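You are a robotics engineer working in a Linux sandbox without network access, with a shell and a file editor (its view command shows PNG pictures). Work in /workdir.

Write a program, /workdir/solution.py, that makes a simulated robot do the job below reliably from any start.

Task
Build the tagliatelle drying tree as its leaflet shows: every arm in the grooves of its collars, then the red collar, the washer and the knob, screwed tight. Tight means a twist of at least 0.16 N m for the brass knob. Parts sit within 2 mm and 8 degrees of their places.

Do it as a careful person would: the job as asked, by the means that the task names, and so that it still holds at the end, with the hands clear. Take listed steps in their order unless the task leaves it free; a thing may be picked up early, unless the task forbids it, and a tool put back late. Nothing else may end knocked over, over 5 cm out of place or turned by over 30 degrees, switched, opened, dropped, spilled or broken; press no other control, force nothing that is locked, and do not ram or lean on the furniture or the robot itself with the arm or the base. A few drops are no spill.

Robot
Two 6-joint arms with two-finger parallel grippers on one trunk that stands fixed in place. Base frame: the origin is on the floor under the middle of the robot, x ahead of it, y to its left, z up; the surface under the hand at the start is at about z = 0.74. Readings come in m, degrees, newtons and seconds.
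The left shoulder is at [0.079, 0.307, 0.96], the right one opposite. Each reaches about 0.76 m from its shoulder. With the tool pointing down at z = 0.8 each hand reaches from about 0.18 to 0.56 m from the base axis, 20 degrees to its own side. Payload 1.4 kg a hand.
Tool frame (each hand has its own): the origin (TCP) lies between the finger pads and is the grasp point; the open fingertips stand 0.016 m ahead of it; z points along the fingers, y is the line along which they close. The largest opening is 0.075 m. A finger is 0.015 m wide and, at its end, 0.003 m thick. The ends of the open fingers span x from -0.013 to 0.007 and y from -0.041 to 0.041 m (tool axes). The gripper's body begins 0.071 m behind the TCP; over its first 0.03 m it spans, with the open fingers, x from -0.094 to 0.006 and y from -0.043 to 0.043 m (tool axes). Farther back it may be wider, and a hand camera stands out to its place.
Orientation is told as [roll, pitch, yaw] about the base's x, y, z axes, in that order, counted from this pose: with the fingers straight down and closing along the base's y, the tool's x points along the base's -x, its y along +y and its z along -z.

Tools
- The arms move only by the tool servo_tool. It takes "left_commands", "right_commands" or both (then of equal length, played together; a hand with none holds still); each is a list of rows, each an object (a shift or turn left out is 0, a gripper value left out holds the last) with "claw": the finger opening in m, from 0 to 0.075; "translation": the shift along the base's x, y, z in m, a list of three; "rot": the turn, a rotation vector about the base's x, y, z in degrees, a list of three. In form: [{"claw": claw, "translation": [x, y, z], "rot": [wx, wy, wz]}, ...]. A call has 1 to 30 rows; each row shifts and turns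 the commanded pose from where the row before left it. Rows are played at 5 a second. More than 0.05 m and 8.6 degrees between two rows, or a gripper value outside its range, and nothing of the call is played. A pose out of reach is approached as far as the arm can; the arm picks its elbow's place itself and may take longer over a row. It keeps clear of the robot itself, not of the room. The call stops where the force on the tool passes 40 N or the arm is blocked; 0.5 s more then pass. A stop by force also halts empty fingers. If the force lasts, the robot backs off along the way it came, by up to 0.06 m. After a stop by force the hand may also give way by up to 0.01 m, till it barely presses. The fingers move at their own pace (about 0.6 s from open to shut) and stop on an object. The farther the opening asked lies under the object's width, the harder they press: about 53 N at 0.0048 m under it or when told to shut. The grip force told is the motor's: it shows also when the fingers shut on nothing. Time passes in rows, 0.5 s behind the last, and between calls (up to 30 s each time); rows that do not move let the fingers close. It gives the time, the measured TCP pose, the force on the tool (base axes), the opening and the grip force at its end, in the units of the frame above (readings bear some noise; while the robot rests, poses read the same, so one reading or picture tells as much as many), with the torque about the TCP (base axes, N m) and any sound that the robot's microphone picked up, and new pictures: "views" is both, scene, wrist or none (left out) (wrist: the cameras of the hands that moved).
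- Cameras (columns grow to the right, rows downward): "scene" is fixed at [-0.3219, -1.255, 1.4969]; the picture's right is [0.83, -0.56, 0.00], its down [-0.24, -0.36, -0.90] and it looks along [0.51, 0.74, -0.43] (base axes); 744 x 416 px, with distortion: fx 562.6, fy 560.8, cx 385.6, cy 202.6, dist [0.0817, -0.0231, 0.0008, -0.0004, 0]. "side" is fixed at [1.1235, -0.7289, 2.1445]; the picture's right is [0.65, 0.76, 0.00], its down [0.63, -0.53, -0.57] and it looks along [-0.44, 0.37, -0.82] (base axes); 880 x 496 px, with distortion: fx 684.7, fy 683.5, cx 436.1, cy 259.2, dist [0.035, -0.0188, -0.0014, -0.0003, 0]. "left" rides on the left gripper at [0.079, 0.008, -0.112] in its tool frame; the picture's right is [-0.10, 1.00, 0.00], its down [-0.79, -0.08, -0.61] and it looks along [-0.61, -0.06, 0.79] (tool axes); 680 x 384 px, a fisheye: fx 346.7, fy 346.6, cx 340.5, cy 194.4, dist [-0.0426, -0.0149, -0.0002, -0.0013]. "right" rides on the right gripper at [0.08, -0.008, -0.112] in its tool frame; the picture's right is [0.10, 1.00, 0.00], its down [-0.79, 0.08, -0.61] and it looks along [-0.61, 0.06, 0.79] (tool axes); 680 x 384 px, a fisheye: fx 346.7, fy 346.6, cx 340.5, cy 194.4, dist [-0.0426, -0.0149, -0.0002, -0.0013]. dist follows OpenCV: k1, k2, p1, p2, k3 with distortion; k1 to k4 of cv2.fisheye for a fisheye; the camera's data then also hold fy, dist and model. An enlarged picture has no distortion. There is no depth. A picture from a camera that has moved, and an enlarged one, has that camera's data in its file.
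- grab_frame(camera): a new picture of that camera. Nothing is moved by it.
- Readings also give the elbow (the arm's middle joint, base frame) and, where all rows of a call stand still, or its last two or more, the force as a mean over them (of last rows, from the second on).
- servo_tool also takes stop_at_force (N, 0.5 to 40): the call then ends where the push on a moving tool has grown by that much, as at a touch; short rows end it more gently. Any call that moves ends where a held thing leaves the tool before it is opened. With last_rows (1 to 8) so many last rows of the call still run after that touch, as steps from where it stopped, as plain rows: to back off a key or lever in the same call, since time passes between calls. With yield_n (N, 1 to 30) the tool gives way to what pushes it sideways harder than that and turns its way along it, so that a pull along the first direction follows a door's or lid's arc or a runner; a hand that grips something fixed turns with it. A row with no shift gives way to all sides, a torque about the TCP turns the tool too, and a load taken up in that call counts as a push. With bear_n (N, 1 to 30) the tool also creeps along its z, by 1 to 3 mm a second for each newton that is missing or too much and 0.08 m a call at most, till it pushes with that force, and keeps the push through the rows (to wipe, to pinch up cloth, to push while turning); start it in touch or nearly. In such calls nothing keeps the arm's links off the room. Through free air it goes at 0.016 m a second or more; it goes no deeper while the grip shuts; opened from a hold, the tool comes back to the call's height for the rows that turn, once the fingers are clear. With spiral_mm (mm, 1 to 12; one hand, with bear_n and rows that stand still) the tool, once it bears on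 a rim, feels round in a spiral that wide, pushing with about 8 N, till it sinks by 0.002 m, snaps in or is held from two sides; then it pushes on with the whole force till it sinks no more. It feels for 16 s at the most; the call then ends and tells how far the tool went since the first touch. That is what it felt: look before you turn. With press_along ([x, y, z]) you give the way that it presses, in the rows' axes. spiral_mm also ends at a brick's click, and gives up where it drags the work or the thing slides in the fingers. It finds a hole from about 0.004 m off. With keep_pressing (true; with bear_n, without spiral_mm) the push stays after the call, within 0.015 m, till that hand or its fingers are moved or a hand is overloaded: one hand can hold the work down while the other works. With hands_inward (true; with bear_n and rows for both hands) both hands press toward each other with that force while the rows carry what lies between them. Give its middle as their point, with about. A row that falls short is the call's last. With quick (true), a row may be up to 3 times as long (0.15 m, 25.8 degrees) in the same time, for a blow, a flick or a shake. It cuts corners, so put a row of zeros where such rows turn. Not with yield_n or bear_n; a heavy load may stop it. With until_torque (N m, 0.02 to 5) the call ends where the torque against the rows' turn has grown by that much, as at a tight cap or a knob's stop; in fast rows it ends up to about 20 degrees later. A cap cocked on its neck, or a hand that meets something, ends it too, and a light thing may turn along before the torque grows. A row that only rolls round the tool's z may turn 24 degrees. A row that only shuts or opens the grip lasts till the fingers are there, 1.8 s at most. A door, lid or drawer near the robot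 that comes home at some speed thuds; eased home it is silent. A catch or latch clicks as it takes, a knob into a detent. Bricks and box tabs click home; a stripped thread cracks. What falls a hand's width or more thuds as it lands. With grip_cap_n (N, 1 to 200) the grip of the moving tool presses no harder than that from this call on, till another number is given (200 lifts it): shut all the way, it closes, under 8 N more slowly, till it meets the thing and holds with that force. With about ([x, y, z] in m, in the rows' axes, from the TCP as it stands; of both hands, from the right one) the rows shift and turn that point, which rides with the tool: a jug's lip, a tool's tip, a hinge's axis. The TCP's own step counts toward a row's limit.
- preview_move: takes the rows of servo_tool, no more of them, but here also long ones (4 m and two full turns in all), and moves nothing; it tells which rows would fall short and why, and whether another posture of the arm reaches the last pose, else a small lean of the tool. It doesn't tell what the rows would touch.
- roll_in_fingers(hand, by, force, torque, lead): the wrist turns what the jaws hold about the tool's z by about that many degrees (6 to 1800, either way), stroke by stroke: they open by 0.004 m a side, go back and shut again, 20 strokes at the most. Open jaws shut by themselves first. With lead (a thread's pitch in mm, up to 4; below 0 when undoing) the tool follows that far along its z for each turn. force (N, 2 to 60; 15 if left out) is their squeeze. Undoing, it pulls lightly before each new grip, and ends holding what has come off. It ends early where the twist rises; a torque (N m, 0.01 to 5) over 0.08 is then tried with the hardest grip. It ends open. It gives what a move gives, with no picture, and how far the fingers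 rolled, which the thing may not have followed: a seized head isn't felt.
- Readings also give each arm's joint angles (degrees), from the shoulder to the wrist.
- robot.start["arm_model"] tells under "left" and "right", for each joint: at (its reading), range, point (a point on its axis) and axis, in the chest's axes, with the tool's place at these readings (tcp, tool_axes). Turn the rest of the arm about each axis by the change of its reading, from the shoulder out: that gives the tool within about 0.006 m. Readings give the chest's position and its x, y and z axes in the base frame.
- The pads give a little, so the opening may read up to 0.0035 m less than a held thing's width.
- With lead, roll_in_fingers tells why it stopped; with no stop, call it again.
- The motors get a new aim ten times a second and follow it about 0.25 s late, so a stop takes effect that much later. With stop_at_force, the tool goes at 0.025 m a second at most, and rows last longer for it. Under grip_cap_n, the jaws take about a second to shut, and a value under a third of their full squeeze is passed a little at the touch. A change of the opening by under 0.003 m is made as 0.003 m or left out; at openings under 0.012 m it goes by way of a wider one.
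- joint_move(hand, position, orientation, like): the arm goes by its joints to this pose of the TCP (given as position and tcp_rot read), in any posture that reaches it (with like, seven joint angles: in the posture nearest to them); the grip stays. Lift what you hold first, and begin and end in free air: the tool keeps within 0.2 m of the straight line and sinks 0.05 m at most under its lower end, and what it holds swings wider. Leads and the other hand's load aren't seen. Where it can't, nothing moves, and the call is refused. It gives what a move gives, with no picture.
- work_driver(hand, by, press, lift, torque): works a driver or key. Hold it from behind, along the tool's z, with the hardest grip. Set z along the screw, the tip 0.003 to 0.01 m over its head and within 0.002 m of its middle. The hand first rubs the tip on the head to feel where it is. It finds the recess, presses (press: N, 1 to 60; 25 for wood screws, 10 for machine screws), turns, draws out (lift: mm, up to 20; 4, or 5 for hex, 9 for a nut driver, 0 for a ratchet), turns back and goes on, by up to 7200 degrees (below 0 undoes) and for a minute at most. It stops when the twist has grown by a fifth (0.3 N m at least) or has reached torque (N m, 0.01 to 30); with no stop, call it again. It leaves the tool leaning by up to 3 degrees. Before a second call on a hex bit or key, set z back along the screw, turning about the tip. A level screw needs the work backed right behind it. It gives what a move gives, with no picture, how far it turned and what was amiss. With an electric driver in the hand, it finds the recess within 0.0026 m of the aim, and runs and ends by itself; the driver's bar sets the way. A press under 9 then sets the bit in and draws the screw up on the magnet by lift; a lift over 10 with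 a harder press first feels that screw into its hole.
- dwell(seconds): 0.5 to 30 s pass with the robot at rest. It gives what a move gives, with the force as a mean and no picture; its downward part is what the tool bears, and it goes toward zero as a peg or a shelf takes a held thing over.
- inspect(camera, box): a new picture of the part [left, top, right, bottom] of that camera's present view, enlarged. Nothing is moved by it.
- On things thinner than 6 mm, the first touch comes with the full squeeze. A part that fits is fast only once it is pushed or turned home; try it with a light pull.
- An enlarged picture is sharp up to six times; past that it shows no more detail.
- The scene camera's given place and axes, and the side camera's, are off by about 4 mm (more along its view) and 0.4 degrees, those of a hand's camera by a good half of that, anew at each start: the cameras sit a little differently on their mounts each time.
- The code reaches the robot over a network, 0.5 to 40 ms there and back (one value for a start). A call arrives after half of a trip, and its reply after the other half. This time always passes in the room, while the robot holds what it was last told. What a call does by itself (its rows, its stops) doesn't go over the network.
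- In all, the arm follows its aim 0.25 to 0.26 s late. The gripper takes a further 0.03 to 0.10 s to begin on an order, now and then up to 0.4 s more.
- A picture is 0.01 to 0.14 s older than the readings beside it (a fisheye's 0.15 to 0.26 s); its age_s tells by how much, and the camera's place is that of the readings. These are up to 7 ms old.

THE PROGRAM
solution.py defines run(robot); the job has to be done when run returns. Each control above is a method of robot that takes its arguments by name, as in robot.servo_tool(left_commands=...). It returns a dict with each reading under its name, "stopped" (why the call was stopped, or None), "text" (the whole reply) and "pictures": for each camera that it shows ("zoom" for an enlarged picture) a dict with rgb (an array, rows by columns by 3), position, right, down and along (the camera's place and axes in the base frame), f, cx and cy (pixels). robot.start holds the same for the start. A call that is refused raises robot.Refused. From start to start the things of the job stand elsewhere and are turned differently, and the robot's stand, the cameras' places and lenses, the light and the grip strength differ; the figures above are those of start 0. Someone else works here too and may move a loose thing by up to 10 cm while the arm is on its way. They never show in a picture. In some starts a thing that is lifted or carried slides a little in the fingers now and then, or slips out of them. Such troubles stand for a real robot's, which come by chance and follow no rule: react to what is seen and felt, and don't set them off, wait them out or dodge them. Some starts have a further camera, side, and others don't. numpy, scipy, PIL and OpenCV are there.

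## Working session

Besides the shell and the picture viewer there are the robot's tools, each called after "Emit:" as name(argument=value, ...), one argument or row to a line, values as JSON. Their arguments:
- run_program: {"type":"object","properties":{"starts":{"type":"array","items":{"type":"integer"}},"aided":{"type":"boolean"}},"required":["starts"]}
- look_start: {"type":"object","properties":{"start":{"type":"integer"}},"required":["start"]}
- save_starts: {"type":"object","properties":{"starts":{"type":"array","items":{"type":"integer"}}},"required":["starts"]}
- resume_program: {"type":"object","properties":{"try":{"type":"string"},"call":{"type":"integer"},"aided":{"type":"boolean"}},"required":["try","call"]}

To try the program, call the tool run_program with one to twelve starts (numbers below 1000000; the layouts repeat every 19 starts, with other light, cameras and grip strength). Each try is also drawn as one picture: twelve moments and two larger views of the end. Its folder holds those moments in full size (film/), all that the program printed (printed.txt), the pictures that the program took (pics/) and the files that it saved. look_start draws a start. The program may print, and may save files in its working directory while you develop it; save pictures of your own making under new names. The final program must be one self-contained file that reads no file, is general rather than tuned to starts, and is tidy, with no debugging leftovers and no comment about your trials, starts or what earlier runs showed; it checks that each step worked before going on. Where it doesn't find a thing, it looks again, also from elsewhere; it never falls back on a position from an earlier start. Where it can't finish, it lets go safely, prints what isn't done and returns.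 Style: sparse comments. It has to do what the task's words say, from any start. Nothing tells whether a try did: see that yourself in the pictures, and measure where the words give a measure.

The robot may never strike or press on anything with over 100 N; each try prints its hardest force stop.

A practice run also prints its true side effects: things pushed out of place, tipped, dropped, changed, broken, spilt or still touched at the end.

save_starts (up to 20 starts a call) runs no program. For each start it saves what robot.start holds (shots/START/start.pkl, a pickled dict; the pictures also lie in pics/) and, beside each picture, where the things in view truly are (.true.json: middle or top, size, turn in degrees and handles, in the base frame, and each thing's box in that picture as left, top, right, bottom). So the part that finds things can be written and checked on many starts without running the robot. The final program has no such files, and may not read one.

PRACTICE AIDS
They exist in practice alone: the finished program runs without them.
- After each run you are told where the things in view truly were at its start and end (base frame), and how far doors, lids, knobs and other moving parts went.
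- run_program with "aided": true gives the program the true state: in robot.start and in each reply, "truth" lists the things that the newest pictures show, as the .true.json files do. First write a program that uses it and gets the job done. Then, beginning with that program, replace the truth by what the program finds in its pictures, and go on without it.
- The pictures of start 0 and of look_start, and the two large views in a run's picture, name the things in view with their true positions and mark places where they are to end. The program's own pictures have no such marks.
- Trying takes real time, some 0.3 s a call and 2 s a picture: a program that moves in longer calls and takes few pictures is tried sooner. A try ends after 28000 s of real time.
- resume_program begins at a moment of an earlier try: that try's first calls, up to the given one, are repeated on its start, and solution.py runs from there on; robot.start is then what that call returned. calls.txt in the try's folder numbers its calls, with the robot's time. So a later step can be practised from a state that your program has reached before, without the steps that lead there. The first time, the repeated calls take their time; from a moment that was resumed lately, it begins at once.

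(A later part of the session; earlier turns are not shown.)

Emit:
run_program(
  starts=[100,101,102,103,104,105,106,107,108,109],
)

```text
start 100: the program ran to its end; ended at 1598 s after 791 calls; force stops 0; side effects: none; picture: runs/043_start100/film.png
truly, at the start (base frame, m): marble tree foot middle [0.586, 0.01, 0.876], turned -64.0 degrees; drying arm middle [0.533, 0.423, 0.761], turned 1.0 degrees; drying arm middle [0.534, 0.375, 0.761], turned 1.0 degrees; drying arm middle [0.535, 0.327, 0.761], turned 1.0 degrees; drying arm middle [0.535, 0.279, 0.761], turned 1.0 degrees; drying arm middle [0.536, 0.231, 0.761], turned 1.0 degrees; drying arm middle [0.537, 0.183, 0.761], turned 1.0 degrees; grooved collar middle [0.687, -0.223, 0.751], turned -176.0 degrees; grooved collar middle [0.682, -0.315, 0.751], turned -136.0 degrees; grooved collar middle [0.515, -0.167, 0.756], turned -110.0 degrees; grooved collar middle [0.515, -0.235, 0.756], turned -15.0 degrees; grooved collar middle [0.432, -0.185, 0.756], turned -176.0 degrees; red top collar middle [0.587, -0.167, 0.752], turned -70.0 degrees; wide washer middle [0.443, -0.235, 0.755], turned -90.0 degrees; brass knob middle [0.423, -0.279, 0.756], turned 170.0 degrees; collar tray middle [0.515, -0.235, 0.748], turned -90.0 degrees
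truly, at the end (base frame, m): marble tree foot middle [0.496, -0.019, 0.876], turned -64.0 degrees; drying arm middle [0.496, -0.018, 0.981], turned 85.0 degrees; drying arm middle [0.496, -0.019, 0.957], turned 54.0 degrees; drying arm middle [0.496, -0.019, 0.909], turned -4.0 degrees; drying arm middle [0.496, -0.019, 0.933], turned 26.0 degrees; drying arm middle [0.496, -0.019, 0.886], turned -34.0 degrees; drying arm middle [0.496, -0.019, 0.862], turned -64.0 degrees; grooved collar middle [0.496, -0.019, 0.945], turned -140.0 degrees; grooved collar middle [0.496, -0.018, 0.969], turned -111.0 degrees; grooved collar middle [0.495, -0.018, 0.874], turned -48.0 degrees; grooved collar middle [0.496, -0.019, 0.921], turned 11.0 degrees; grooved collar middle [0.496, -0.019, 0.898], turned 161.0 degrees; red top collar middle [0.496, -0.019, 0.99], turned -97.0 degrees; wide washer middle [0.496, -0.019, 0.998], turned -83.0 degrees; brass knob middle [0.496, -0.019, 1.01], turned -70.0 degrees; drying arm tray middle [0.535, 0.303, 0.748], turned -89.0 degrees
The tree is built; its knob took a twist of 0.39 N m.

start 101: the program ran to its end; ended at 1577 s after 809 calls; force stops 0; side effects: none; picture: runs/043_start101/film.png
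truly, at the start (base frame, m): marble tree foot middle [0.607, 0.057, 0.876], turned -101.0 degrees; drying arm middle [0.546, 0.461, 0.761], turned 3.0 degrees; drying arm middle [0.549, 0.413, 0.761], turned 3.0 degrees; drying arm middle [0.551, 0.366, 0.761], turned 3.0 degrees; drying arm middle [0.554, 0.318, 0.761], turned 3.0 degrees; drying arm middle [0.556, 0.27, 0.761], turned 3.0 degrees; drying arm middle [0.559, 0.222, 0.761], turned 3.0 degrees; grooved collar middle [0.683, -0.176, 0.751], turned 85.0 degrees; grooved collar middle [0.71, -0.264, 0.751], turned 12.0 degrees; grooved collar middle [0.452, -0.132, 0.756], turned 113.0 degrees; grooved collar middle [0.51, -0.202, 0.756], turned -14.0 degrees; grooved collar middle [0.511, -0.27, 0.756], turned -59.0 degrees; red top collar middle [0.581, -0.172, 0.752], turned 137.0 degrees; wide washer middle [0.438, -0.203, 0.755], turned -89.0 degrees; brass knob middle [0.439, -0.265, 0.756], turned -89.0 degrees; drying arm tray middle [0.552, 0.342, 0.748], turned -87.0 degrees
truly, at the end (base frame, m): marble tree foot middle [0.473, 0.015, 0.876], turned -90.0 degrees; drying arm middle [0.474, 0.015, 0.981], turned 63.0 degrees; drying arm middle [0.474, 0.015, 0.958], turned 31.0 degrees; drying arm middle [0.474, 0.015, 0.934], turned -1.0 degrees; drying arm middle [0.474, 0.015, 0.886], turned -61.0 degrees; drying arm middle [0.474, 0.015, 0.862], turned -90.0 degrees; drying arm middle [0.474, 0.014, 0.91], turned -31.0 degrees; grooved collar middle [0.474, 0.015, 0.97], turned 47.0 degrees; grooved collar middle [0.474, 0.015, 0.946], turned 14.0 degrees; grooved collar middle [0.474, 0.015, 0.874], turned 105.0 degrees; grooved collar middle [0.473, 0.015, 0.898], turned -46.0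 degrees; grooved collar middle [0.474, 0.014, 0.922], turned -16.0 degrees; red top collar middle [0.473, 0.014, 0.99], turned 64.0 degrees; wide washer middle [0.473, 0.015, 0.998], turned -73.0 degrees; brass knob middle [0.473, 0.015, 1.01], turned 71.0 degrees; drying arm tray middle [0.552, 0.342, 0.748], turned -87.0 degrees
The tree is built; its knob took a twist of 0.22 N m.

start 102: the program ran to its end; ended at 1628 s after 833 calls; force stops 0; side effects: none; picture: runs/043_start102/film.png
truly, at the start (base frame, m): marble tree foot middle [0.505, -0.078, 0.876], turned -95.0 degrees; drying arm middle [0.44, 0.32, 0.761], turned 0.0 degrees; drying arm middle [0.44, 0.272, 0.761], turned 0.0 degrees; drying arm middle [0.44, 0.224, 0.761], turned 0.0 degrees; drying arm middle [0.44, 0.176, 0.761], turned 0.0 degrees; drying arm middle [0.44, 0.128, 0.761], turned 0.0 degrees; drying arm middle [0.44, 0.08, 0.761], turned 0.0 degrees; grooved collar middle [0.419, -0.489, 0.751], turned 134.0 degrees; grooved collar middle [0.584, -0.439, 0.751], turned -112.0 degrees; grooved collar middle [0.396, -0.246, 0.756], turned -105.0 degrees; grooved collar middle [0.329, -0.386, 0.756], turned 132.0 degrees; grooved collar middle [0.408, -0.382, 0.756], turned -55.0 degrees; red top collar middle [0.468, -0.24, 0.752], turned -65.0 degrees; wide washer middle [0.33, -0.321, 0.755], turned -85.0 degrees; brass knob middle [0.309, -0.244, 0.756], turned 126.0 degrees; collar tray middle [0.402, -0.314, 0.748], turned -85.0 degrees
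truly, at the end (base frame, m): marble tree foot middle [0.505, -0.078, 0.876], turned -95.0 degrees; drying arm middle [0.506, -0.078, 0.981], turned 56.0 degrees; drying arm middle [0.506, -0.078, 0.957], turned 25.0 degrees; drying arm middle [0.506, -0.078, 0.933], turned -6.0 degrees; drying arm middle [0.506, -0.079, 0.909], turned -35.0 degrees; drying arm middle [0.506, -0.078, 0.862], turned -95.0 degrees; drying arm middle [0.506, -0.079, 0.886], turned -65.0 degrees; grooved collar middle [0.506, -0.078, 0.945], turned -171.0 degrees; grooved collar middle [0.506, -0.078, 0.969], turned -140.0 degrees; grooved collar middle [0.506, -0.078, 0.874], turned -80.0 degrees; grooved collar middle [0.506, -0.079, 0.898], turned 130.0 degrees; grooved collar middle [0.506, -0.079, 0.921], turned -20.0 degrees; red top collar middle [0.505, -0.079, 0.99], turned -123.0 degrees; wide washer middle [0.505, -0.079, 0.998], turned -27.0 degrees; brass knob middle [0.505, -0.078, 1.01], turned -71.0 degrees; collar tray middle [0.402, -0.314, 0.748], turned -85.0 degrees
The tree is built; its knob took a twist of 0.34 N m.

start 103: the program ran to its end; ended at 1537 s after 776 calls; force stops 0; side effects: none; picture: runs/043_start103/film.png
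truly, at the start (base frame, m): marble tree foot middle [0.469, -0.033, 0.876], turned -112.0 degrees; drying arm middle [0.484, 0.375, 0.761], turned 1.0 degrees; drying arm middle [0.484, 0.327, 0.761], turned 1.0 degrees; drying arm middle [0.485, 0.279, 0.761], turned 1.0 degrees; drying arm middle [0.486, 0.231, 0.761], turned 1.0 degrees; drying arm middle [0.486, 0.183, 0.761], turned 1.0 degrees; drying arm middle [0.487, 0.135, 0.761], turned 1.0 degrees; grooved collar middle [0.656, -0.273, 0.751], turned -84.0 degrees; grooved collar middle [0.628, -0.444, 0.751], turned -74.0 degrees; grooved collar middle [0.412, -0.207, 0.756], turned -97.0 degrees; grooved collar middle [0.465, -0.285, 0.756], turned -15.0 degrees; grooved collar middle [0.465, -0.353, 0.756], turned -60.0 degrees; red top collar middle [0.537, -0.217, 0.752], turned -70.0 degrees; wide washer middle [0.393, -0.285, 0.755], turned -90.0 degrees; brass knob middle [0.393, -0.347, 0.756], turned -90.0 degrees; collar tray middle [0.465, -0.285, 0.748], turned -90.0 degrees
truly, at the end (base frame, m): marble tree foot middle [0.469, -0.033, 0.876], turned -112.0 degrees; drying arm middle [0.47, -0.034, 0.981], turned 37.0 degrees; drying arm middle [0.47, -0.034, 0.958], turned 6.0 degrees; drying arm middle [0.47, -0.034, 0.934], turned -25.0 degrees; drying arm middle [0.47, -0.034, 0.886], turned -82.0 degrees; drying arm middle [0.47, -0.034, 0.91], turned -54.0 degrees; drying arm middle [0.47, -0.033, 0.862], turned -113.0 degrees; grooved collar middle [0.47, -0.034, 0.97], turned 21.0 degrees; grooved collar middle [0.47, -0.034, 0.946], turned -10.0 degrees; grooved collar middle [0.47, -0.033, 0.874], turned -97.0 degrees; grooved collar middle [0.47, -0.034, 0.898], turned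 -67.0 degrees; grooved collar middle [0.47, -0.034, 0.922], turned -40.0 degrees; red top collar middle [0.47, -0.034, 0.99], turned -144.0 degrees; wide washer middle [0.47, -0.034, 0.998], turned -66.0 degrees; brass knob middle [0.469, -0.033, 1.01], turned 55.0 degrees; collar tray middle [0.465, -0.285, 0.748], turned -90.0 degrees
The tree is built; its knob took a twist of 0.56 N m.

start 104: the program ran to its end; ended at 1522 s after 793 calls; force stops 0; side effects: none; picture: runs/043_start104/film.png
truly, at the start (base frame, m): marble tree foot middle [0.494, -0.072, 0.876], turned 15.0 degrees; drying arm middle [0.54, 0.32, 0.761], turned 0.0 degrees; drying arm middle [0.54, 0.272, 0.761], turned 0.0 degrees; drying arm middle [0.54, 0.224, 0.761], turned 0.0 degrees; drying arm middle [0.54, 0.176, 0.761], turned 0.0 degrees; drying arm middle [0.54, 0.128, 0.761], turned 0.0 degrees; drying arm middle [0.54, 0.08, 0.761], turned 0.0 degrees; grooved collar middle [0.69, -0.343, 0.751], turned 91.0 degrees; grooved collar middle [0.696, -0.479, 0.751], turned -143.0 degrees; grooved collar middle [0.514, -0.263, 0.756], turned -110.0 degrees; grooved collar middle [0.514, -0.331, 0.756], turned -15.0 degrees; grooved collar middle [0.515, -0.399, 0.756], turned -60.0 degrees; red top collar middle [0.603, -0.298, 0.752], turned 151.0 degrees; wide washer middle [0.442, -0.332, 0.755], turned -90.0 degrees; brass knob middle [0.413, -0.273, 0.756], turned 25.0 degrees; collar tray middle [0.514, -0.331, 0.748], turned -90.0 degrees
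truly, at the end (base frame, m): marble tree foot middle [0.494, -0.072, 0.876], turned 15.0 degrees; drying arm middle [0.494, -0.072, 0.981], turned -15.0 degrees; drying arm middle [0.494, -0.072, 0.958], turned -45.0 degrees; drying arm middle [0.494, -0.073, 0.934], turned -77.0 degrees; drying arm middle [0.494, -0.072, 0.91], turned 75.0 degrees; drying arm middle [0.494, -0.072, 0.886], turned 44.0 degrees; drying arm middle [0.494, -0.072, 0.862], turned 14.0 degrees; grooved collar middle [0.494, -0.072, 0.946], turned 119.0 degrees; grooved collar middle [0.494, -0.072, 0.97], turned -30.0 degrees; grooved collar middle [0.494, -0.072, 0.874], turned -151.0 degrees; grooved collar middle [0.494, -0.072, 0.898], turned 58.0 degrees; grooved collar middle [0.494, -0.072, 0.922], turned -91.0 degrees; red top collar middle [0.494, -0.072, 0.99], turned 166.0 degrees; wide washer middle [0.493, -0.072, 0.998], turned -57.0 degrees; brass knob middle [0.494, -0.072, 1.01], turned 150.0 degrees; collar tray middle [0.514, -0.331, 0.748], turned -90.0 degrees
The tree is built; its knob took a twist of 0.65 N m.

start 105: the program ran to its end; ended at 1518 s after 772 calls; force stops 0; side effects: none; picture: runs/043_start105/film.png
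truly, at the start (base frame, m): marble tree foot middle [0.48, -0.012, 0.876], turned -96.0 degrees; drying arm middle [0.469, 0.373, 0.761], turned -1.0 degrees; drying arm middle [0.468, 0.325, 0.761], turned -1.0 degrees; drying arm middle [0.467, 0.277, 0.761], turned -1.0 degrees; drying arm middle [0.466, 0.229, 0.761], turned -1.0 degrees; drying arm middle [0.465, 0.181, 0.761], turned -1.0 degrees; drying arm middle [0.464, 0.133, 0.761], turned -1.0 degrees; grooved collar middle [0.618, -0.327, 0.751], turned -9.0 degrees; grooved collar middle [0.526, -0.366, 0.756], turned -42.0 degrees; grooved collar middle [0.459, -0.228, 0.756], turned -112.0 degrees; grooved collar middle [0.457, -0.295, 0.756], turned -17.0 degrees; grooved collar middle [0.454, -0.363, 0.756], turned -62.0 degrees; red top collar middle [0.535, -0.214, 0.752], turned 45.0 degrees; wide washer middle [0.385, -0.293, 0.755], turned -92.0 degrees; brass knob middle [0.388, -0.234, 0.756], turned 97.0 degrees; drying arm tray middle [0.467, 0.253, 0.748], turned -91.0 degrees
truly, at the end (base frame, m): marble tree foot middle [0.48, -0.012, 0.876], turned -96.0 degrees; drying arm middle [0.481, -0.012, 0.981], turned 53.0 degrees; drying arm middle [0.481, -0.012, 0.957], turned 22.0 degrees; drying arm middle [0.481, -0.012, 0.933], turned -8.0 degrees; drying arm middle [0.481, -0.012, 0.91], turned -37.0 degrees; drying arm middle [0.481, -0.012, 0.886], turned -66.0 degrees; drying arm middle [0.481, -0.012, 0.862], turned -96.0 degrees; grooved collar middle [0.481, -0.012, 0.921], turned -23.0 degrees; grooved collar middle [0.481, -0.012, 0.969], turned 37.0 degrees; grooved collar middle [0.481, -0.012, 0.874], turned -81.0 degrees; grooved collar middle [0.48, -0.011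, 0.898], turned -51.0 degrees; grooved collar middle [0.481, -0.012, 0.945], turned 6.0 degrees; red top collar middle [0.48, -0.013, 0.99], turned 51.0 degrees; wide washer middle [0.48, -0.012, 0.998], turned -67.0 degrees; brass knob middle [0.48, -0.012, 1.01], turned -153.0 degrees; collar tray middle [0.457, -0.295, 0.748], turned -93.0 degrees
The tree is built; its knob took a twist of 0.39 N m.

start 106: the program ran to its end; ended at 1564 s after 788 calls; force stops 0; side effects: none; picture: runs/043_start106/film.png
truly, at the start (base frame, m): marble tree foot middle [0.601, -0.052, 0.876], turned -81.0 degrees; drying arm middle [0.551, 0.372, 0.761], turned 0.0 degrees; drying arm middle [0.551, 0.324, 0.761], turned 0.0 degrees; drying arm middle [0.551, 0.276, 0.761], turned 0.0 degrees; drying arm middle [0.552, 0.228, 0.761], turned 0.0 degrees; drying arm middle [0.552, 0.18, 0.761], turned 0.0 degrees; drying arm middle [0.552, 0.132, 0.761], turned 0.0 degrees; grooved collar middle [0.544, -0.435, 0.751], turned -166.0 degrees; grooved collar middle [0.677, -0.397, 0.751], turned 38.0 degrees; grooved collar middle [0.408, -0.201, 0.756], turned 136.0 degrees; grooved collar middle [0.501, -0.28, 0.756], turned -15.0 degrees; grooved collar middle [0.501, -0.348, 0.756], turned -60.0 degrees; red top collar middle [0.573, -0.212, 0.752], turned -70.0 degrees; wide washer middle [0.429, -0.28, 0.755], turned -90.0 degrees; brass knob middle [0.418, -0.372, 0.756], turned 151.0 degrees; collar tray middle [0.501, -0.28, 0.748], turned -90.0 degrees
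truly, at the end (base frame, m): marble tree foot middle [0.518, -0.056, 0.876], turned -84.0 degrees; drying arm middle [0.519, -0.056, 0.981], turned 67.0 degrees; drying arm middle [0.519, -0.056, 0.957], turned 36.0 degrees; drying arm middle [0.519, -0.056, 0.933], turned 4.0 degrees; drying arm middle [0.518, -0.056, 0.886], turned -55.0 degrees; drying arm middle [0.519, -0.056, 0.909], turned -24.0 degrees; drying arm middle [0.519, -0.056, 0.862], turned -84.0 degrees; grooved collar middle [0.519, -0.056, 0.945], turned -160.0 degrees; grooved collar middle [0.519, -0.056, 0.969], turned 51.0 degrees; grooved collar middle [0.518, -0.055, 0.874], turned 110.0 degrees; grooved collar middle [0.518, -0.056, 0.898], turned -40.0 degrees; grooved collar middle [0.518, -0.056, 0.921], turned -10.0 degrees; red top collar middle [0.518, -0.056, 0.99], turned -113.0 degrees; wide washer middle [0.518, -0.056, 0.998], turned -70.0 degrees; brass knob middle [0.518, -0.056, 1.01], turned -168.0 degrees; collar tray middle [0.501, -0.28, 0.748], turned -90.0 degrees
The tree is built; its knob took a twist of 0.37 N m.

start 107: the program ran to its end; ended at 1691 s after 721 calls; force stops 0; side effects: none; picture: runs/043_start107/film.png
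truly, at the start (base frame, m): marble tree foot middle [0.489, -0.09, 0.876], turned -152.0 degrees; drying arm middle [0.54, 0.32, 0.761], turned 0.0 degrees; drying arm middle [0.54, 0.272, 0.761], turned 0.0 degrees; drying arm middle [0.54, 0.224, 0.761], turned 0.0 degrees; drying arm middle [0.54, 0.176, 0.761], turned 0.0 degrees; drying arm middle [0.54, 0.128, 0.761], turned 0.0 degrees; drying arm middle [0.54, 0.08, 0.761], turned 0.0 degrees; grooved collar middle [0.631, -0.471, 0.751], turned 55.0 degrees; grooved collar middle [0.699, -0.413, 0.751], turned -98.0 degrees; grooved collar middle [0.515, -0.267, 0.756], turned -110.0 degrees; grooved collar middle [0.51, -0.415, 0.756], turned 138.0 degrees; grooved collar middle [0.429, -0.276, 0.756], turned -8.0 degrees; wide washer middle [0.443, -0.335, 0.755], turned -90.0 degrees; brass knob middle [0.413, -0.4, 0.756], turned -90.0 degrees; collar tray middle [0.515, -0.335, 0.748], turned -90.0 degrees; drying arm tray middle [0.54, 0.2, 0.748], turned -90.0 degrees
truly, at the end (base frame, m): marble tree foot middle [0.489, -0.09, 0.876], turned -151.0 degrees; drying arm middle [0.49, -0.09, 0.981], turned -2.0 degrees; drying arm middle [0.489, -0.09, 0.957], turned -32.0 degrees; drying arm middle [0.49, -0.09, 0.933], turned -62.0 degrees; drying arm middle [0.489, -0.089, 0.909], turned -92.0 degrees; drying arm middle [0.489, -0.09, 0.886], turned 58.0 degrees; drying arm middle [0.49, -0.09, 0.862], turned 29.0 degrees; grooved collar middle [0.489, -0.09, 0.969], turned 163.0 degrees; grooved collar middle [0.489, -0.09, 0.945], turned -47.0 degrees; grooved collar middle [0.489, -0.09, 0.874], turned -136.0 degrees; grooved collar middle [0.489, -0.09, 0.898], turned -107.0 degrees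; grooved collar middle [0.489, -0.09, 0.921], turned -77.0 degrees; red top collar middle [0.489, -0.09, 0.99], turned 179.0 degrees; wide washer middle [0.443, -0.335, 0.755], turned -90.0 degrees; brass knob middle [0.413, -0.4, 0.756], turned -90.0 degrees; collar tray middle [0.515, -0.335, 0.748], turned -90.0 degrees
Not finished: the washer is not where it was. Not yet in place: washer, knob.

start 108: the program ran to its end; ended at 1955 s after 898 calls; force stops 0; side effects: none; picture: runs/043_start108/film.png
truly, at the start (base frame, m): marble tree foot middle [0.55, -0.03, 0.876], turned -87.0 degrees; drying arm middle [0.537, 0.369, 0.761], turned 2.0 degrees; drying arm middle [0.538, 0.321, 0.761], turned 2.0 degrees; drying arm middle [0.539, 0.273, 0.761], turned 2.0 degrees; drying arm middle [0.541, 0.225, 0.761], turned 2.0 degrees; drying arm middle [0.542, 0.177, 0.761], turned 2.0 degrees; drying arm middle [0.544, 0.129, 0.761], turned 2.0 degrees; grooved collar middle [0.692, -0.384, 0.751], turned 103.0 degrees; grooved collar middle [0.704, -0.286, 0.751], turned -16.0 degrees; grooved collar middle [0.423, -0.202, 0.756], turned -35.0 degrees; grooved collar middle [0.5, -0.223, 0.756], turned -58.0 degrees; grooved collar middle [0.504, -0.327, 0.756], turned -113.0 degrees; red top collar middle [0.609, -0.205, 0.752], turned 40.0 degrees; wide washer middle [0.443, -0.285, 0.755], turned -90.0 degrees; brass knob middle [0.383, -0.272, 0.753], turned -23.0 degrees; collar tray middle [0.515, -0.285, 0.748], turned -90.0 degrees
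truly, at the end (base frame, m): marble tree foot middle [0.514, -0.049, 0.876], turned -88.0 degrees; drying arm middle [0.515, -0.048, 0.981], turned 67.0 degrees; drying arm middle [0.515, -0.048, 0.957], turned 35.0 degrees; drying arm middle [0.515, -0.049, 0.909], turned -28.0 degrees; drying arm middle [0.515, -0.049, 0.933], turned 3.0 degrees; drying arm middle [0.514, -0.049, 0.886], turned -59.0 degrees; drying arm middle [0.514, -0.049, 0.862], turned -87.0 degrees; grooved collar middle [0.515, -0.048, 0.969], turned -129.0 degrees; grooved collar middle [0.514, -0.049, 0.945], turned 19.0 degrees; grooved collar middle [0.514, -0.048, 0.898], turned -44.0 degrees; grooved collar middle [0.514, -0.048, 0.874], turned -73.0 degrees; grooved collar middle [0.515, -0.049, 0.921], turned -13.0 degrees; red top collar middle [0.514, -0.049, 0.99], turned 67.0 degrees; wide washer middle [0.514, -0.049, 0.998], turned -92.0 degrees; brass knob middle [0.514, -0.049, 1.01], turned 88.0 degrees; collar tray middle [0.517, -0.285, 0.748], turned -90.0 degrees
The tree is built; its knob took a twist of 0.52 N m.

start 109: the program ran to its end; ended at 1529 s after 766 calls; force stops 0; side effects: none; picture: runs/043_start109/film.png
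truly, at the start (base frame, m): marble tree foot middle [0.515, 0.04, 0.876], turned -95.0 degrees; drying arm middle [0.49, 0.42, 0.761], turned 0.0 degrees; drying arm middle [0.49, 0.372, 0.761], turned 0.0 degrees; drying arm middle [0.49, 0.324, 0.761], turned 0.0 degrees; drying arm middle [0.49, 0.276, 0.761], turned 0.0 degrees; drying arm middle [0.49, 0.228, 0.761], turned 0.0 degrees; drying arm middle [0.49, 0.18, 0.761], turned 0.0 degrees; grooved collar middle [0.531, -0.386, 0.751], turned -46.0 degrees; grooved collar middle [0.62, -0.273, 0.751], turned 114.0 degrees; grooved collar middle [0.449, -0.152, 0.756], turned 149.0 degrees; grooved collar middle [0.465, -0.235, 0.756], turned -15.0 degrees; grooved collar middle [0.412, -0.31, 0.756], turned 77.0 degrees; red top collar middle [0.556, -0.164, 0.752], turned -130.0 degrees; wide washer middle [0.393, -0.235, 0.755], turned -90.0 degrees; brass knob middle [0.333, -0.231, 0.754], turned 97.0 degrees; collar tray middle [0.465, -0.235, 0.748], turned -90.0 degrees
truly, at the end (base frame, m): marble tree foot middle [0.482, 0.013, 0.876], turned -97.0 degrees; drying arm middle [0.482, 0.013, 0.981], turned 53.0 degrees; drying arm middle [0.482, 0.013, 0.957], turned 22.0 degrees; drying arm middle [0.482, 0.013, 0.933], turned -9.0 degrees; drying arm middle [0.482, 0.013, 0.886], turned -68.0 degrees; drying arm middle [0.482, 0.013, 0.909], turned -37.0 degrees; drying arm middle [0.481, 0.012, 0.862], turned -97.0 degrees; grooved collar middle [0.482, 0.013, 0.945], turned 6.0 degrees; grooved collar middle [0.482, 0.013, 0.969], turned -142.0 degrees; grooved collar middle [0.481, 0.013, 0.898], turned 127.0 degrees; grooved collar middle [0.482, 0.013, 0.874], turned -82.0 degrees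; grooved collar middle [0.482, 0.013, 0.921], turned 156.0 degrees; red top collar middle [0.482, 0.012, 0.99], turned -127.0 degrees; wide washer middle [0.482, 0.012, 0.998], turned -69.0 degrees; brass knob middle [0.482, 0.013, 1.01], turned 140.0 degrees; drying arm tray middle [0.49, 0.3, 0.748], turned -90.0 degrees
The tree is built; its knob took a twist of 0.33 N m.
```

```bash
cd /workdir && ls runs/043_start107 && cat runs/043_start107/printed.txt && ls runs/043_start107/pics | tail -30 && tail -80 runs/043_start107/calls.txt | cut -c1-160
```

```text
calls.txt
film
film.png
pics
printed.txt
solution.py
Not finished: the washer is not where it was. Not yet in place: washer, knob.
743_zoom.json
743_zoom.png
745_zoom.json
745_zoom.png
747_zoom.json
747_zoom.png
749_zoom.json
749_zoom.png
750_zoom.json
750_zoom.png
752_zoom.json
752_zoom.png
755_zoom.json
755_zoom.png
757_zoom.json
757_zoom.png
759_zoom.json
759_zoom.png
761_zoom.json
761_zoom.png
763_zoom.json
763_zoom.png
770_zoom.json
770_zoom.png
773_zoom.json
773_zoom.png
775_zoom.json
775_zoom.png
777_zoom.json
777_zoom.png
642 1461.2 s servo_tool
643 1464.4 s servo_tool
644 1464.5 s inspect
645 1475.7 s servo_tool
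646 1475.7 s inspect
647 1482.3 s servo_tool
648 1482.3 s inspect
649 1492.5 s servo_tool
650 1492.5 s inspect
651 1499.0 s servo_tool
652 1499.0 s inspect
653 1505.5 s servo_tool
654 1505.6 s inspect
655 1513.6 s servo_tool
656 1513.6 s inspect
657 1521.7 s servo_tool
658 1521.7 s inspect
659 1526.8 s servo_tool
660 1526.8 s inspect
661 1531.4 s servo_tool
662 1531.4 s inspect
663 1536.8 s servo_tool
664 1536.8 s inspect
665 1539.0 s inspect
666 1544.1 s servo_tool
667 1544.1 s inspect
668 1550.3 s servo_tool
669 1550.6 s inspect
670 1553.8 s inspect
671 1560.2 s servo_tool
672 1560.2 s inspect
673 1570.4 s servo_tool
674 1570.5 s inspect
675 1576.9 s servo_tool
676 1577.0 s inspect
677 1583.8 s servo_tool
678 1583.8 s inspect
679 1591.2 s servo_tool
680 1591.2 s inspect
681 1596.7 s servo_tool
682 1596.7 s inspect
683 1601.5 s servo_tool
684 1601.5 s inspect
685 1605.9 s servo_tool
686 1605.9 s inspect
687 1610.5 s servo_tool
688 1610.5 s inspect
689 1612.5 s inspect
690 1617.7 s servo_tool
691 1617.7 s inspect
692 1622.7 s servo_tool
693 1626.0 s servo_tool
694 1626.0 s inspect
695 1635.0 s servo_tool
696 1635.0 s inspect
697 1640.2 s servo_tool
698 1640.2 s inspect
699 1647.1 s servo_tool
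700 1647.1 s inspect
701 1654.9 s servo_tool
702 1655.0 s inspect
703 1656.0 s servo_tool
704 1656.8 s servo_tool
705 1657.7 s servo_tool
706 1658.6 s servo_tool
707 1660.3 s servo_tool
708 1664.0 s servo_tool
709 1664.1 s inspect
710 1668.6 s servo_tool
711 1668.6 s inspect
712 1675.5 s servo_tool
713 1675.5 s inspect
714 1683.1 s servo_tool
715 1683.1 s inspect
716 1684.1 s servo_tool
717 1684.9 s servo_tool
718 1685.8 s servo_tool
719 1686.7 s servo_tool
720 1688.4 s servo_tool
721 1691.3 s servo_tool
```

View /workdir/runs/043_start107/film.png

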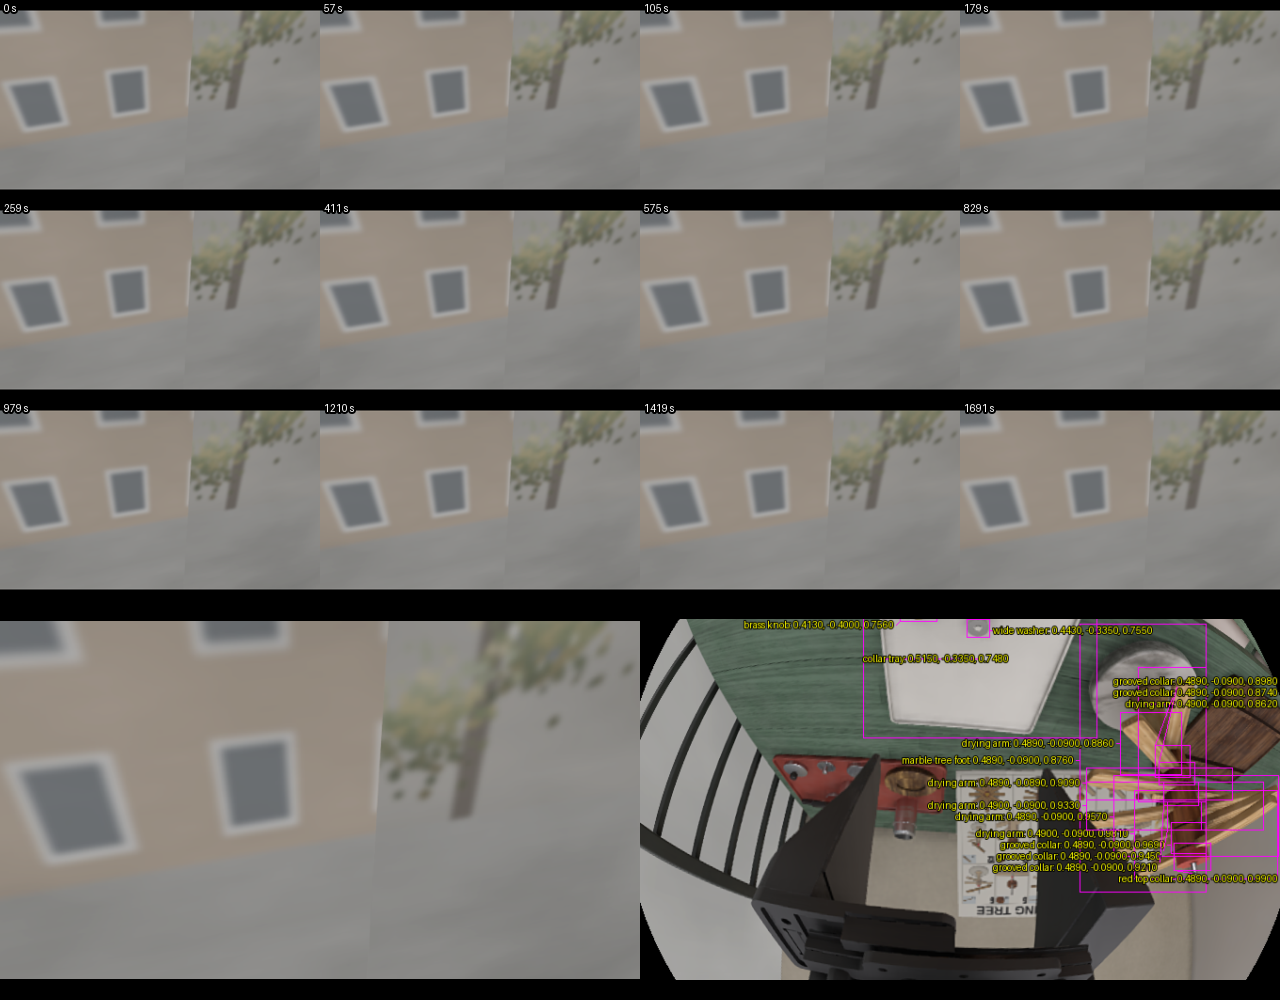

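```bash
cd /workdir && sed -n 700,1150p solution.py
```

```text
        room = [min(length(obstacles - p).min(), p[2] - TABLE) - radius for p, radius in balls]
        room.append(self.chain.headroom(T))
        if len(near):
            room.append(gripper_shape(round(opening, 3)).distance(near - UP * 1.5 * MM))
            if load:
                room.append(load[0].shape.distance(apply(inverse(load[1]), near)))
        if load:
            room.append(load[0].lowest(T @ load[1]) - TABLE)
        return min(room)

    def standpoint(self, place, heading, lean, obstacles):
        """The pose nearest to a place, back along the heading, that is in reach and has room."""
        poses = (pose(place - flat(heading) * back, tool_axes(heading, lean)) for back in np.arange(0, 0.2, 0.01))
        return next((T for T in poses if self.reaches(T) and self.clearance(T, obstacles, 0.075) > 15 * MM), None)

    def route(self, target, obstacles, opening):
        """Joint targets from here to a pose, by way of backed-off poses where something is in between."""
        ends = [self.joints, self.path([target])[0]]
        room = lambda q: self.clearance(self.chain.true(q), obstacles, opening, q, self.load)
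        need = min(25 * MM, 0.8 * min(map(room, ends)) - 0.5 * MM)
        backed = [[], []]
        for nodes, q in zip(backed, ends):
            T = self.chain.true(q)
            for back, up, out in [(0, 0, 0), (0, 0.04, 0), (0.04, 0.05, 0), (0, 0.12, 0), (0.08, 0.12, 0.04),
                                  (0.14, 0.03, 0), (0.12, 0.05, 0.12), (0.15, 0.2, 0.1), (0.24, 0.05, 0.08)]:
                shift = UP * up - flat(self.radial(T[:3, 3])) * back + [0, np.sign(self.shoulder[1]) * out, 0]
                nodes.append(self.chain.solve(shifted(T, shift), q))
        ways = [[ends[0], a, b, ends[1]] for a, b in product(*backed) if a is not None and b is not None]
        span = lambda a, b: length((b - a) * [0.5, 0.5, 0.35, 0.25, 0.25, 0.15])
        rooms = {}

        def leg(a, b):
            key = a.tobytes() + b.tobytes()
            if key not in rooms:
                rooms[key] = min(room(q) - need - min(0.3 * span(q, ends[0]), 0.3 * span(q, ends[1]), 25 * MM - need)
                                 for q in np.linspace(a, b, int(span(a, b) / 0.015) + 2))
            return rooms[key]

        ways.sort(key=lambda way: sum(map(span, way, way[1:])))
        best = next((way for way in ways if all(leg(a, b) >= 0 for a, b in zip(way, way[1:]))), None)
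        best = best or max(ways, key=lambda way: min(map(leg, way, way[1:])))
        return [q for a, b in zip(best, best[1:]) if span(a, b) > 0.1 * MM
                for q in np.linspace(a, b, int(span(a, b) / 0.04) + 3)[1:]]

    def travel(self, target, obstacles, claw=None):
        path = self.route(target, obstacles, max(self.opening, claw or 0)) or [self.joints]
        return self.follow(self.eased(path), rest=2, claw=claw)

    def settle(self, target, shift=0.6 * MM, angle=0.6 * DEG, tries=5):
        goal = self.path([target])
        for _ in range(tries):
            miss = gap(target, self.tool)
            if length(miss[:3] * [1, 1, 0.5]) < shift and length(miss[3:]) < angle:
                return True
            self.follow(goal, rest=2)
        return False

    def offset(self, point, place):
        """The joint steps of shoulder and wrist that would bring a point of the tool to a place."""
        now, T = apply(self.tool, point), self.tool
        J = (lever(now - T[:3, 3]) @ self.chain.jacobian(self.joints))[:3]
        step = np.zeros(6)
        step[[1, 3, 4]] = np.linalg.solve(J[:, [1, 3, 4]], place - now)
        return step

    def nudge(self, step, moving):
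        """Small joint steps. Joints stick, so each is shaken into place with a fading swing."""
        goal, rows = self.q + step * moving, []
        for swing in (2.8, -2.4, 2.1, -1.85, 1.6, -1.4, 1.2, -1.0, 0):
            rows += self.rows_to(self.chain.nominal(goal + self.bias + swing * DEAD_BAND * moving)) + [STILL]
        self.way = self.way * ~moving
        self.play(rows)
        self.bias += np.where(moving, 0.4, 1) * np.clip(goal - self.q, -2 * DEG, 2 * DEG)

    def regain_aim(self):
        """After a stop the commanded pose is only roughly known; a shaken arm comes to rest on it."""
        if self.adrift:
            self.nudge(np.zeros(6), np.ones(6, bool))
            self.aim, self.bias, self.adrift = self.reading, np.zeros(6), False

    def lower_shoulder(self, angle):
        self.follow([self.joints + [0, angle * k / 6, 0, 0, 0, 0] for k in range(1, 7)], rest=2, free=False)

    def relax(self):
        self.follow([self.joints], rest=1, free=False)

    def fingers(self, opening, force=None):
        cap = {} if force is None else {"grip_cap_n": force}
        return self.play([{"claw": float(opening)}], **cap)

    def look(self, points=None):
        """An enlarged picture around the points, or a wide one of what lies ahead of the fingers."""
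        camera, box = self.tool @ self.mount, [140, 0, 540, 60]
        if points is not None:
            p = apply(inverse(camera), points)
            angle = np.arctan2(length(p[:, :2]), p[:, 2])
            radius = self.lens["f"] * angle * np.polyval([*self.lens["dist"][::-1], 1], angle ** 2)
            at = unit(p[:, :2]) * radius[:, None] + [self.lens["cx"], self.lens["cy"]]
            low = np.clip(at.min(0), [60, 0], [540, 300])
            box = np.r_[low, np.clip(at.max(0), low + 60, [620, 384])].astype(int).tolist()
        picture = self.robot.inspect(camera=self.side, box=box)["pictures"]["zoom"]
        view = View(picture["rgb"], picture["f"], [picture["cx"], picture["cy"]], camera)
        view.joints = self.joints
        view.blockers = [(gripper_shape(self.opening), self.tool)]
        return view


# ---------------------------------------------------------------- finding

def ramp(x, low, high):
    return np.clip((x - low) / (high - low), 0, 1).astype(np.float32)


def ring(radius, z, start=0.0, end=2 * np.pi, count=12):
    return np.c_[circle(radius, start, end, count), np.full(count, z)]


def table_grid(step):
    x, y = np.meshgrid(np.arange(0.2, 0.85, step), np.arange(-0.7, 0.7, step), indexing="ij")
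    return np.dstack([x, y, np.full_like(x, TABLE)])


def coverage(view, image, grid, offsets):
    """For each grid point, the picture's mean value at the offsets from it."""
    total = np.zeros(grid.shape[:2], np.float32)
    for offset in offsets:
        at = view.pixels(grid + offset)
        total += view.sample(image, at) * view.inside(at)
    return total / len(offsets)


def spot_foot(view):
    """The best place for a white disc that carries a wooden post, and its score."""
    light, red, yellow = view.colours()
    white = ramp(light, 0.0, 0.25) * ramp(np.hypot(red, yellow), 0.25, 0.12)
    wood = ramp(red, 0.03, 0.12) * ramp(yellow, 0.12, 0.25)
    grid = table_grid(5 * MM)
    top = np.vstack([ring(r * MM, 26 * MM) for r in (45, 60, 75)])
    post = np.outer(np.linspace(25, 110, 8), UP * MM)
    score = (coverage(view, white, grid, top) * coverage(view, wood, grid, post)
             * (1 - coverage(view, white, grid, ring(105 * MM, 0, np.pi / 2, 1.5 * np.pi))))
    best = np.unravel_index(score.argmax(), score.shape)
    return grid[best], score[best]


def jitter(view, place, shift=0.3, angle=0.06):
    """Covariance of a seen pose that comes from the unsteadiness of the camera's own pose."""
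    L = lever(place - view.eye)
    return L @ spread(shift, angle, angle) @ L.T


def softened(info, cov):
    return info @ np.linalg.inv(np.eye(6) + cov @ info)


class Calibration:
    """Estimates an arm's errors together with the foot's place from sightings of the foot."""

    def __init__(self, hand, place):
        self.hand, self.sightings = hand, []
        self.middle = hand.chain.solve(pose(hand.shoulder * [0, 0.5, 0] + [0.42, 0, 0.88], tool_axes(0, 25 * DEG)))
        self.prior = np.r_[ERROR_MEAN, place[:2]]
        self.state = self.prior.copy()
        self.weight = np.diag(np.r_[ERROR_SPREAD, 0.1, 0.1] ** -2.0)
        self.cov = np.linalg.inv(self.weight)

    @property
    def foot(self):
        return pose([*self.state[-2:], TABLE])

    def expected(self, view, state):
        camera = self.hand.chain.true(view.joints, state) @ self.hand.mount
        return view.camera @ inverse(camera) @ pose([*state[-2:], TABLE])

    def slopes(self, function):
        T = function(self.state)
        return T, np.transpose([gap(function(self.state + 1e-5 * e), T) / 1e-5 for e in np.eye(len(self.state))])

    def predict(self, view):
        T, J = self.slopes(lambda state: self.expected(view, state))
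        cov = 2 * J @ self.cov @ J.T + jitter(view, T[:3, 3], 1.5, 0.25)
        cov[5], cov[:, 5], cov[5, 5] = 0, 0, 1e-8
        return T, cov

    def add(self, view, seen):
        far = length(seen.T[:3, 3] - view.eye) * 400 / view.focal
        ray = unit(seen.T[:3, 3] - view.eye)
        noise = jitter(view, seen.T[:3, 3]) + spread(0.2, 0.08, 1000) + along(ray, 0.015 * far ** 2)
        self.sightings.append((view, seen.T, softened(seen.info, noise)))
        self.solve()
        while self.misfit().max() > 40 and len(self.sightings) > 2:
            del self.sightings[self.misfit().argmax()]
            self.solve()

    def solve(self):
        chain = self.hand.chain
        terms = [(lambda state, view=view: self.expected(view, state), T, info) for view, T, info in self.sightings]
        terms.append((lambda state: chain.true(self.middle, state), chain.nominal(self.middle),
                      np.diag([(5 * MM) ** -2] * 3 + [0] * 3)))
        for _ in range(3):
            H, g = self.weight.copy(), self.weight @ (self.prior - self.state)
            for function, T, info in terms:
                guess, J = self.slopes(function)
                H += J.T @ info @ J
                g += J.T @ info @ gap(T, guess)
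            self.cov = np.linalg.inv(H)
            self.state += self.cov @ g
        chain.error = self.state[:-2].copy()

    def misfit(self):
        misses = [(gap(T, self.expected(view, self.state)), info) for view, T, info in self.sightings]
        return np.array([miss @ info @ miss for miss, info in misses])


def find_foot(view):
    """The foot in a picture whose camera may be some degrees off, or None."""
    place, score = spot_foot(view)
    if score < 0.3:
        return None
    seen = fit_widely(view, PLAIN_FOOT, pose(place), spread(5, 3.5, 0.01) + along(place + UP * 0.03 - view.eye, 0.07))
    return seen if seen.support > 0.5 else None


class Thing:
    def __init__(self, kind, T, merit):
        self.kind, self.T, self.merit = kind, T, merit

    @property
    def place(self):
        return self.T[:3, 3]

    def hides(self, points, eye):
        back = inverse(self.T)
        return self.kind.shape.hides(apply(back, points), apply(back, eye), 0) & (self.kind is not TRAY)

    def covers(self, place, margin=0.0):
        local = apply(inverse(upright(apply(self.T, self.kind.middle), yaw_of(self.T))), place)
        return all(np.abs(local[:2]) < np.array([self.kind.long, self.kind.width]) / 2 + margin)


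def fit_fallen(view, kind, place, level, seen, others=()):
    """The fit seen, or a clearly better one of a part that shows at a place and lies any way up at a level."""
    ray = (place - view.eye) / (view.eye - place)[2]

    def resting(axes):
        T = pose(place, axes) @ pose(-kind.middle)
        return shifted(T, ray * (kind.lowest(T) - level))

    def refit(method, model, T, cov):
        L = lever(-T[:3, :3] @ kind.middle)
        return method(view, model, T, L @ (cov + along(ray, 3 * MM)) @ L.T, others)

    fits = []
    for tilt in {COLLAR: (20, 55, 90), RED: (20, 55, 90, 180), WASHER: (20, 50), KNOB: (52, 90, 180)}.get(kind, ()):
        guesses = [resting(turn(flat(way) * tilt * DEG)) for way in np.arange(0, 360, 30) * DEG]
        rough = sorted((refit(fit, kind.shape, T, spread(4, 8, 12, 1)) for T in guesses), key=lambda f: -f.evidence)
        fits += [refit(fit_part, kind, f.T, spread(1.5, 5, 5)) for f in rough[:2]]
    best = max(fits, key=lambda f: f.evidence, default=seen)
    return best if best.evidence > 1.15 * seen.evidence else seen


class Layout:
    """A wide picture laid flat on the table, in which the loose things are looked for."""

    def __init__(self, view, others):
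        self.view, self.others, self.step = view, others, 2.5 * MM
        colours = np.dstack(view.colours())
        table = colours[(colours[..., 1] < -0.06) & (colours[..., 0] > -1)]
        self.tints = colours - (np.median(table, 0) if len(table) > 3000 else np.float32([-0.4, -0.16, 0.14]))
        self.grid = table_grid(self.step) + UP * 15 * MM
        coarse = self.grid[::4, ::4]
        known = view.clear(coarse.reshape(-1, 3), others).reshape(coarse.shape[:2]).astype(np.uint8)
        self.known = cv2.resize(cv2.erode(known, np.ones((2, 2))), self.grid.shape[1::-1]) > 0

    def match(self, kind):
        tint = self.view.sample(self.tints, self.view.pixels(self.grid))
        return ramp(np.min([length(tint - np.clip(tint, *np.transpose(box))) for box in kind.tints], 0), 0.06, 0)

    def patches(self, kind):
        """How well a patch of the kind's colour and outline stands out at each place, and at which turn."""
        match, round_part = self.match(kind), kind.long == kind.width
        within, outside = np.where(self.known, match, np.float32(0.45)), match * self.known
        span = int((np.hypot(kind.long, kind.width) / 2 + 0.02) / self.step)
        cells = np.moveaxis(np.mgrid[-span:span + 1, -span:span + 1], 0, -1) * self.step
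        corner = kind.width / 2 if round_part else 6 * MM
        yaws, scores = np.arange(0, 1 if round_part else 180, 4) * DEG, []
        mean = lambda image, mask: cv2.filter2D(image, -1, np.float32(mask / mask.sum()),
                                                borderType=cv2.BORDER_CONSTANT)
        for yaw in yaws:
            beyond = np.abs(cells @ turn(UP * yaw)[:2, :2]) - [kind.long / 2 - corner, kind.width / 2 - corner]
            depth = length(np.maximum(beyond, 0)) - corner
            rim = (depth > 7 * MM) & (depth < 15 * MM)
            scores.append(mean(within, depth < -2 * MM) * (1 - mean(outside, rim)))
        return np.max(scores, 0) * self.known, yaws[np.argmax(scores, 0)]

    def rings(self, kind):
        """The same for a flat ring that may be as white as the tray; it is told by its edges."""
        step = self.step / 2
        light = self.view.sample(self.tints[..., 0], self.view.pixels(table_grid(step) + UP * 15 * MM))
        dx, dy = np.gradient(cv2.GaussianBlur(light, (0, 0), 0.7))
        span = int(kind.width / step)
        x, y = np.mgrid[-span:span + 1, -span:span + 1] * step
        band = np.exp(-0.5 * ((np.hypot(x, y) - kind.width / 2) / MM) ** 2)
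        band = band / band.sum() / (x * x + y * y + 1e-12)
        steep = dx * dx + dy * dy + 0.02 ** 2
        score = sum(cv2.filter2D(image / steep, -1, (band * kernel).astype(np.float32))
                    for image, kernel in ((dx * dx - dy * dy, x * x - y * y), (2 * dx * dy, 2 * x * y)))
        score = cv2.dilate(score, np.ones((2, 2)))[::2, ::2] * cv2.blur(self.match(kind), (7, 7)) * self.known
        return 1.5 * score, np.zeros_like(score)

    def find(self, kind, floor, dropped):
        """The things of a kind that the picture shows; floor gives the height of what lies under a place."""
        view, found = self.view, []
        score, yaws = self.rings(kind) if kind is WASHER else self.patches(kind)
        tops = np.argwhere((score >= cv2.dilate(score, np.ones((13, 13)))) & (score > 0.5))
        for cell in sorted(map(tuple, tops), key=lambda cell: -score[cell])[:2 * STEPS.count(kind) + 1]:
            place = self.grid[cell]
            if any(thing.covers(place, 8 * MM) for thing in found):
                continue
            ray = (place - view.eye) / (view.eye - place)[2]
            levels = floor(place) * (kind is not TRAY) + np.array({ARM: [0, 17], WASHER: [0, 9]}.get(kind, [0])) * MM
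            guess = upright(place - UP * kind.height / 2, yaws[cell])
            guess = shifted(guess, ray * (guess[2, 3] - TABLE - levels.mean()))
            cov = spread(4, 5 if kind is KNOB else 0.7, 2.5, 1) + along(ray, 3 * MM + np.ptp(levels) / 2)
            seen = fit_widely(view, kind.shape, guess, cov, self.others, good=0.6, tries=3)
            if kind is TRAY:
                crosswise, wider = seen.T @ upright([0, 0, 0], np.pi / 2), cov + spread(8, 0, 0, 0)
                seen = best_fit(seen, fit_widely(view, kind.shape, crosswise, wider, self.others, tries=3))
            if kind in (COLLAR, RED) and seen.support > 0.45:
                seen = fit_part(view, kind, seen.T, spread(1.5, 0.7, 3), self.others)
            if dropped and score[cell] > max(0.8 * score.max(), 0.6):
                seen = fit_fallen(view, kind, place, TABLE + levels[0], seen, self.others)
            if seen.support > 0.55:
                drop = min(kind.lowest(seen.T) - TABLE - levels, key=lambda drop: abs(drop + 2 * MM))
                T = shifted(seen.T, ray * drop * (abs(drop) < 10 * MM))
                found.append(Thing(kind, T, seen.support * min(score[cell], 0.9)))
        return found


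# ---------------------------------------------------------------- the tree

class Tree:
    """The foot and the parts seated on it; newest is the pose of one on the rod that is not yet checked."""

    def __init__(self, place):
        self.place, self.yaw, self.yaws, self.newest = place, None, [], None

    @property
    def level(self):
        return len(self.yaws)

    @property
    def tip(self):
        return self.place + UP * ROD_TIP

    @staticmethod
    def height(level):
        return FIRST_SEAT + sum(kind.rise for kind in STEPS[:level])

    @property
    def seat(self):
        return self.place + UP * self.height(self.level)

    def parts(self, foot=None):
        foot = pose(self.place) if foot is None else foot
        return [(kind, foot @ upright(UP * self.height(level), yaw))
                for level, (kind, yaw) in enumerate(zip(STEPS, self.yaws))]

    def wanted(self):
        """The turn at which the next part drops into its groove, leaning toward the leaflet's angle."""
        if not self.yaws:
            return self.yaw
        groove = self.yaws[-1] + TWIST * (STEPS[self.level] is ARM)
        return groove + np.clip(wrap(self.yaw + TWIST * (self.level // 2) - groove), -1.2 * DEG, 1.2 * DEG)

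    def shapes(self, foot=None):
        foot = pose(self.place) if foot is None else foot
        return [(PLAIN_FOOT, foot)] + [(kind.shape, T) for kind, T in self.parts(foot)]

    def cloud(self):
        clouds = [FOOT_CLOUD + self.place] + [apply(T, kind.cloud) for kind, T in self.parts()]
        if self.newest is not None:
            clouds.append(apply(self.newest, STEPS[self.level].cloud))
        return np.vstack(clouds)

    def accept(self):
        self.yaws.append(yaw_of(self.newest))
        self.newest = None

    def sight(self, view, others=(), shift=1.5, place=None):
        """Fits the trunk; the arms only count as things in the way."""
        foot = pose(self.place if place is None else place)
        trunk = Shape().join(PLAIN_FOOT, np.eye(4))
        for kind, T in self.parts(np.eye(4)):
            if kind is not ARM:
                trunk.join(kind.shape, T)
        arms = [(ARM.shape, T) for kind, T in self.parts(foot) if kind is ARM]
        cov = jitter(view, foot[:3, 3], shift, 0.15) + spread(shift / 2, 0.02, 0.01, 0.2)
        cov[5], cov[:, 5], cov[5, 5] = 0, 0, 1e-8
        return fit(view, trunk, foot, cov, [*arms, *others])

    def sight_tip(self, view, others):
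        """The place of the rod's tip, and whether the tree shows. The rod's own edges have the last word."""
        trunk = self.sight(view, others)
        foot = trunk.T if trunk.support > 0.35 else pose(self.place)
        guess = foot @ pose(UP * ROD_TIP)
        rod = fit(view, ROD, guess, spread(0.7, 0.1, 0.01, 0.4), [*others, *self.shapes(foot)[1:]])
        return (rod.T if rod.support > 0.4 else guess)[:3, 3], trunk.support > 0.35

    def follow_turn(self, view, foot):
        """Takes up a turn of the whole tree, told by its arms."""
        crown = Shape()
        for kind, T in self.parts(np.eye(4)):
            crown.join(kind.shape, T)
        cov = spread(1, 0.2, 1.5)
        still = fit(view, crown, foot, cov)
        seen = fit_any_yaw(view, crown, foot, cov, step=1.5 * DEG)
        angle = wrap(yaw_of((seen if seen.support > still.support + 0.05 else still).T))
        if abs(angle) > 1.5 * DEG:
            self.yaw, self.yaws = self.yaw + angle, [yaw + angle for yaw in self.yaws]


# ---------------------------------------------------------------- the job

# Where a hand looks the table over from: place (y to its own side), heading and lean.
LOOKOUTS = [((0.36, 0.35, 1.0), 0, 27), ((0.36, 0.36, 1.0), 0, 3), ((0.42, 0.46, 0.97), 10, 25),
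            ((0.36, 0.22, 1.03), -25, 30), ((0.34, 0.2, 1.02), -25, 3), ((0.5, 0.3, 1.05), -30, 40)]


def around(place, radius, low, high):
    return place + np.vstack([ring(radius, low), ring(radius, high)])


def grip_pose(kind, place, heading, lean, back=0.0, up=0.0):
    return pose(apply(upright(place, heading), kind.grip + [-back, 0, up]), tool_axes(heading, lean))


def finger_level(tool):
    return apply(tool, [[6 * MM, 0, 15 * MM], [-6.4 * MM, 0, 15 * MM]])[:, 2].min()


def knob_grip(place, heading):
    return grip_pose(KNOB, place, heading, 52 * DEG, up=-2 * MM)


def tipping(T):
    """The tilt of a part as a motion about its origin; a slight one is taken for none."""
    axes = turn(np.cross(UP, T[:3, 2]) * (tilt_of(T) > 5 * DEG))
    return pose(T[:3, 3], axes) @ pose(-T[:3, 3])
```

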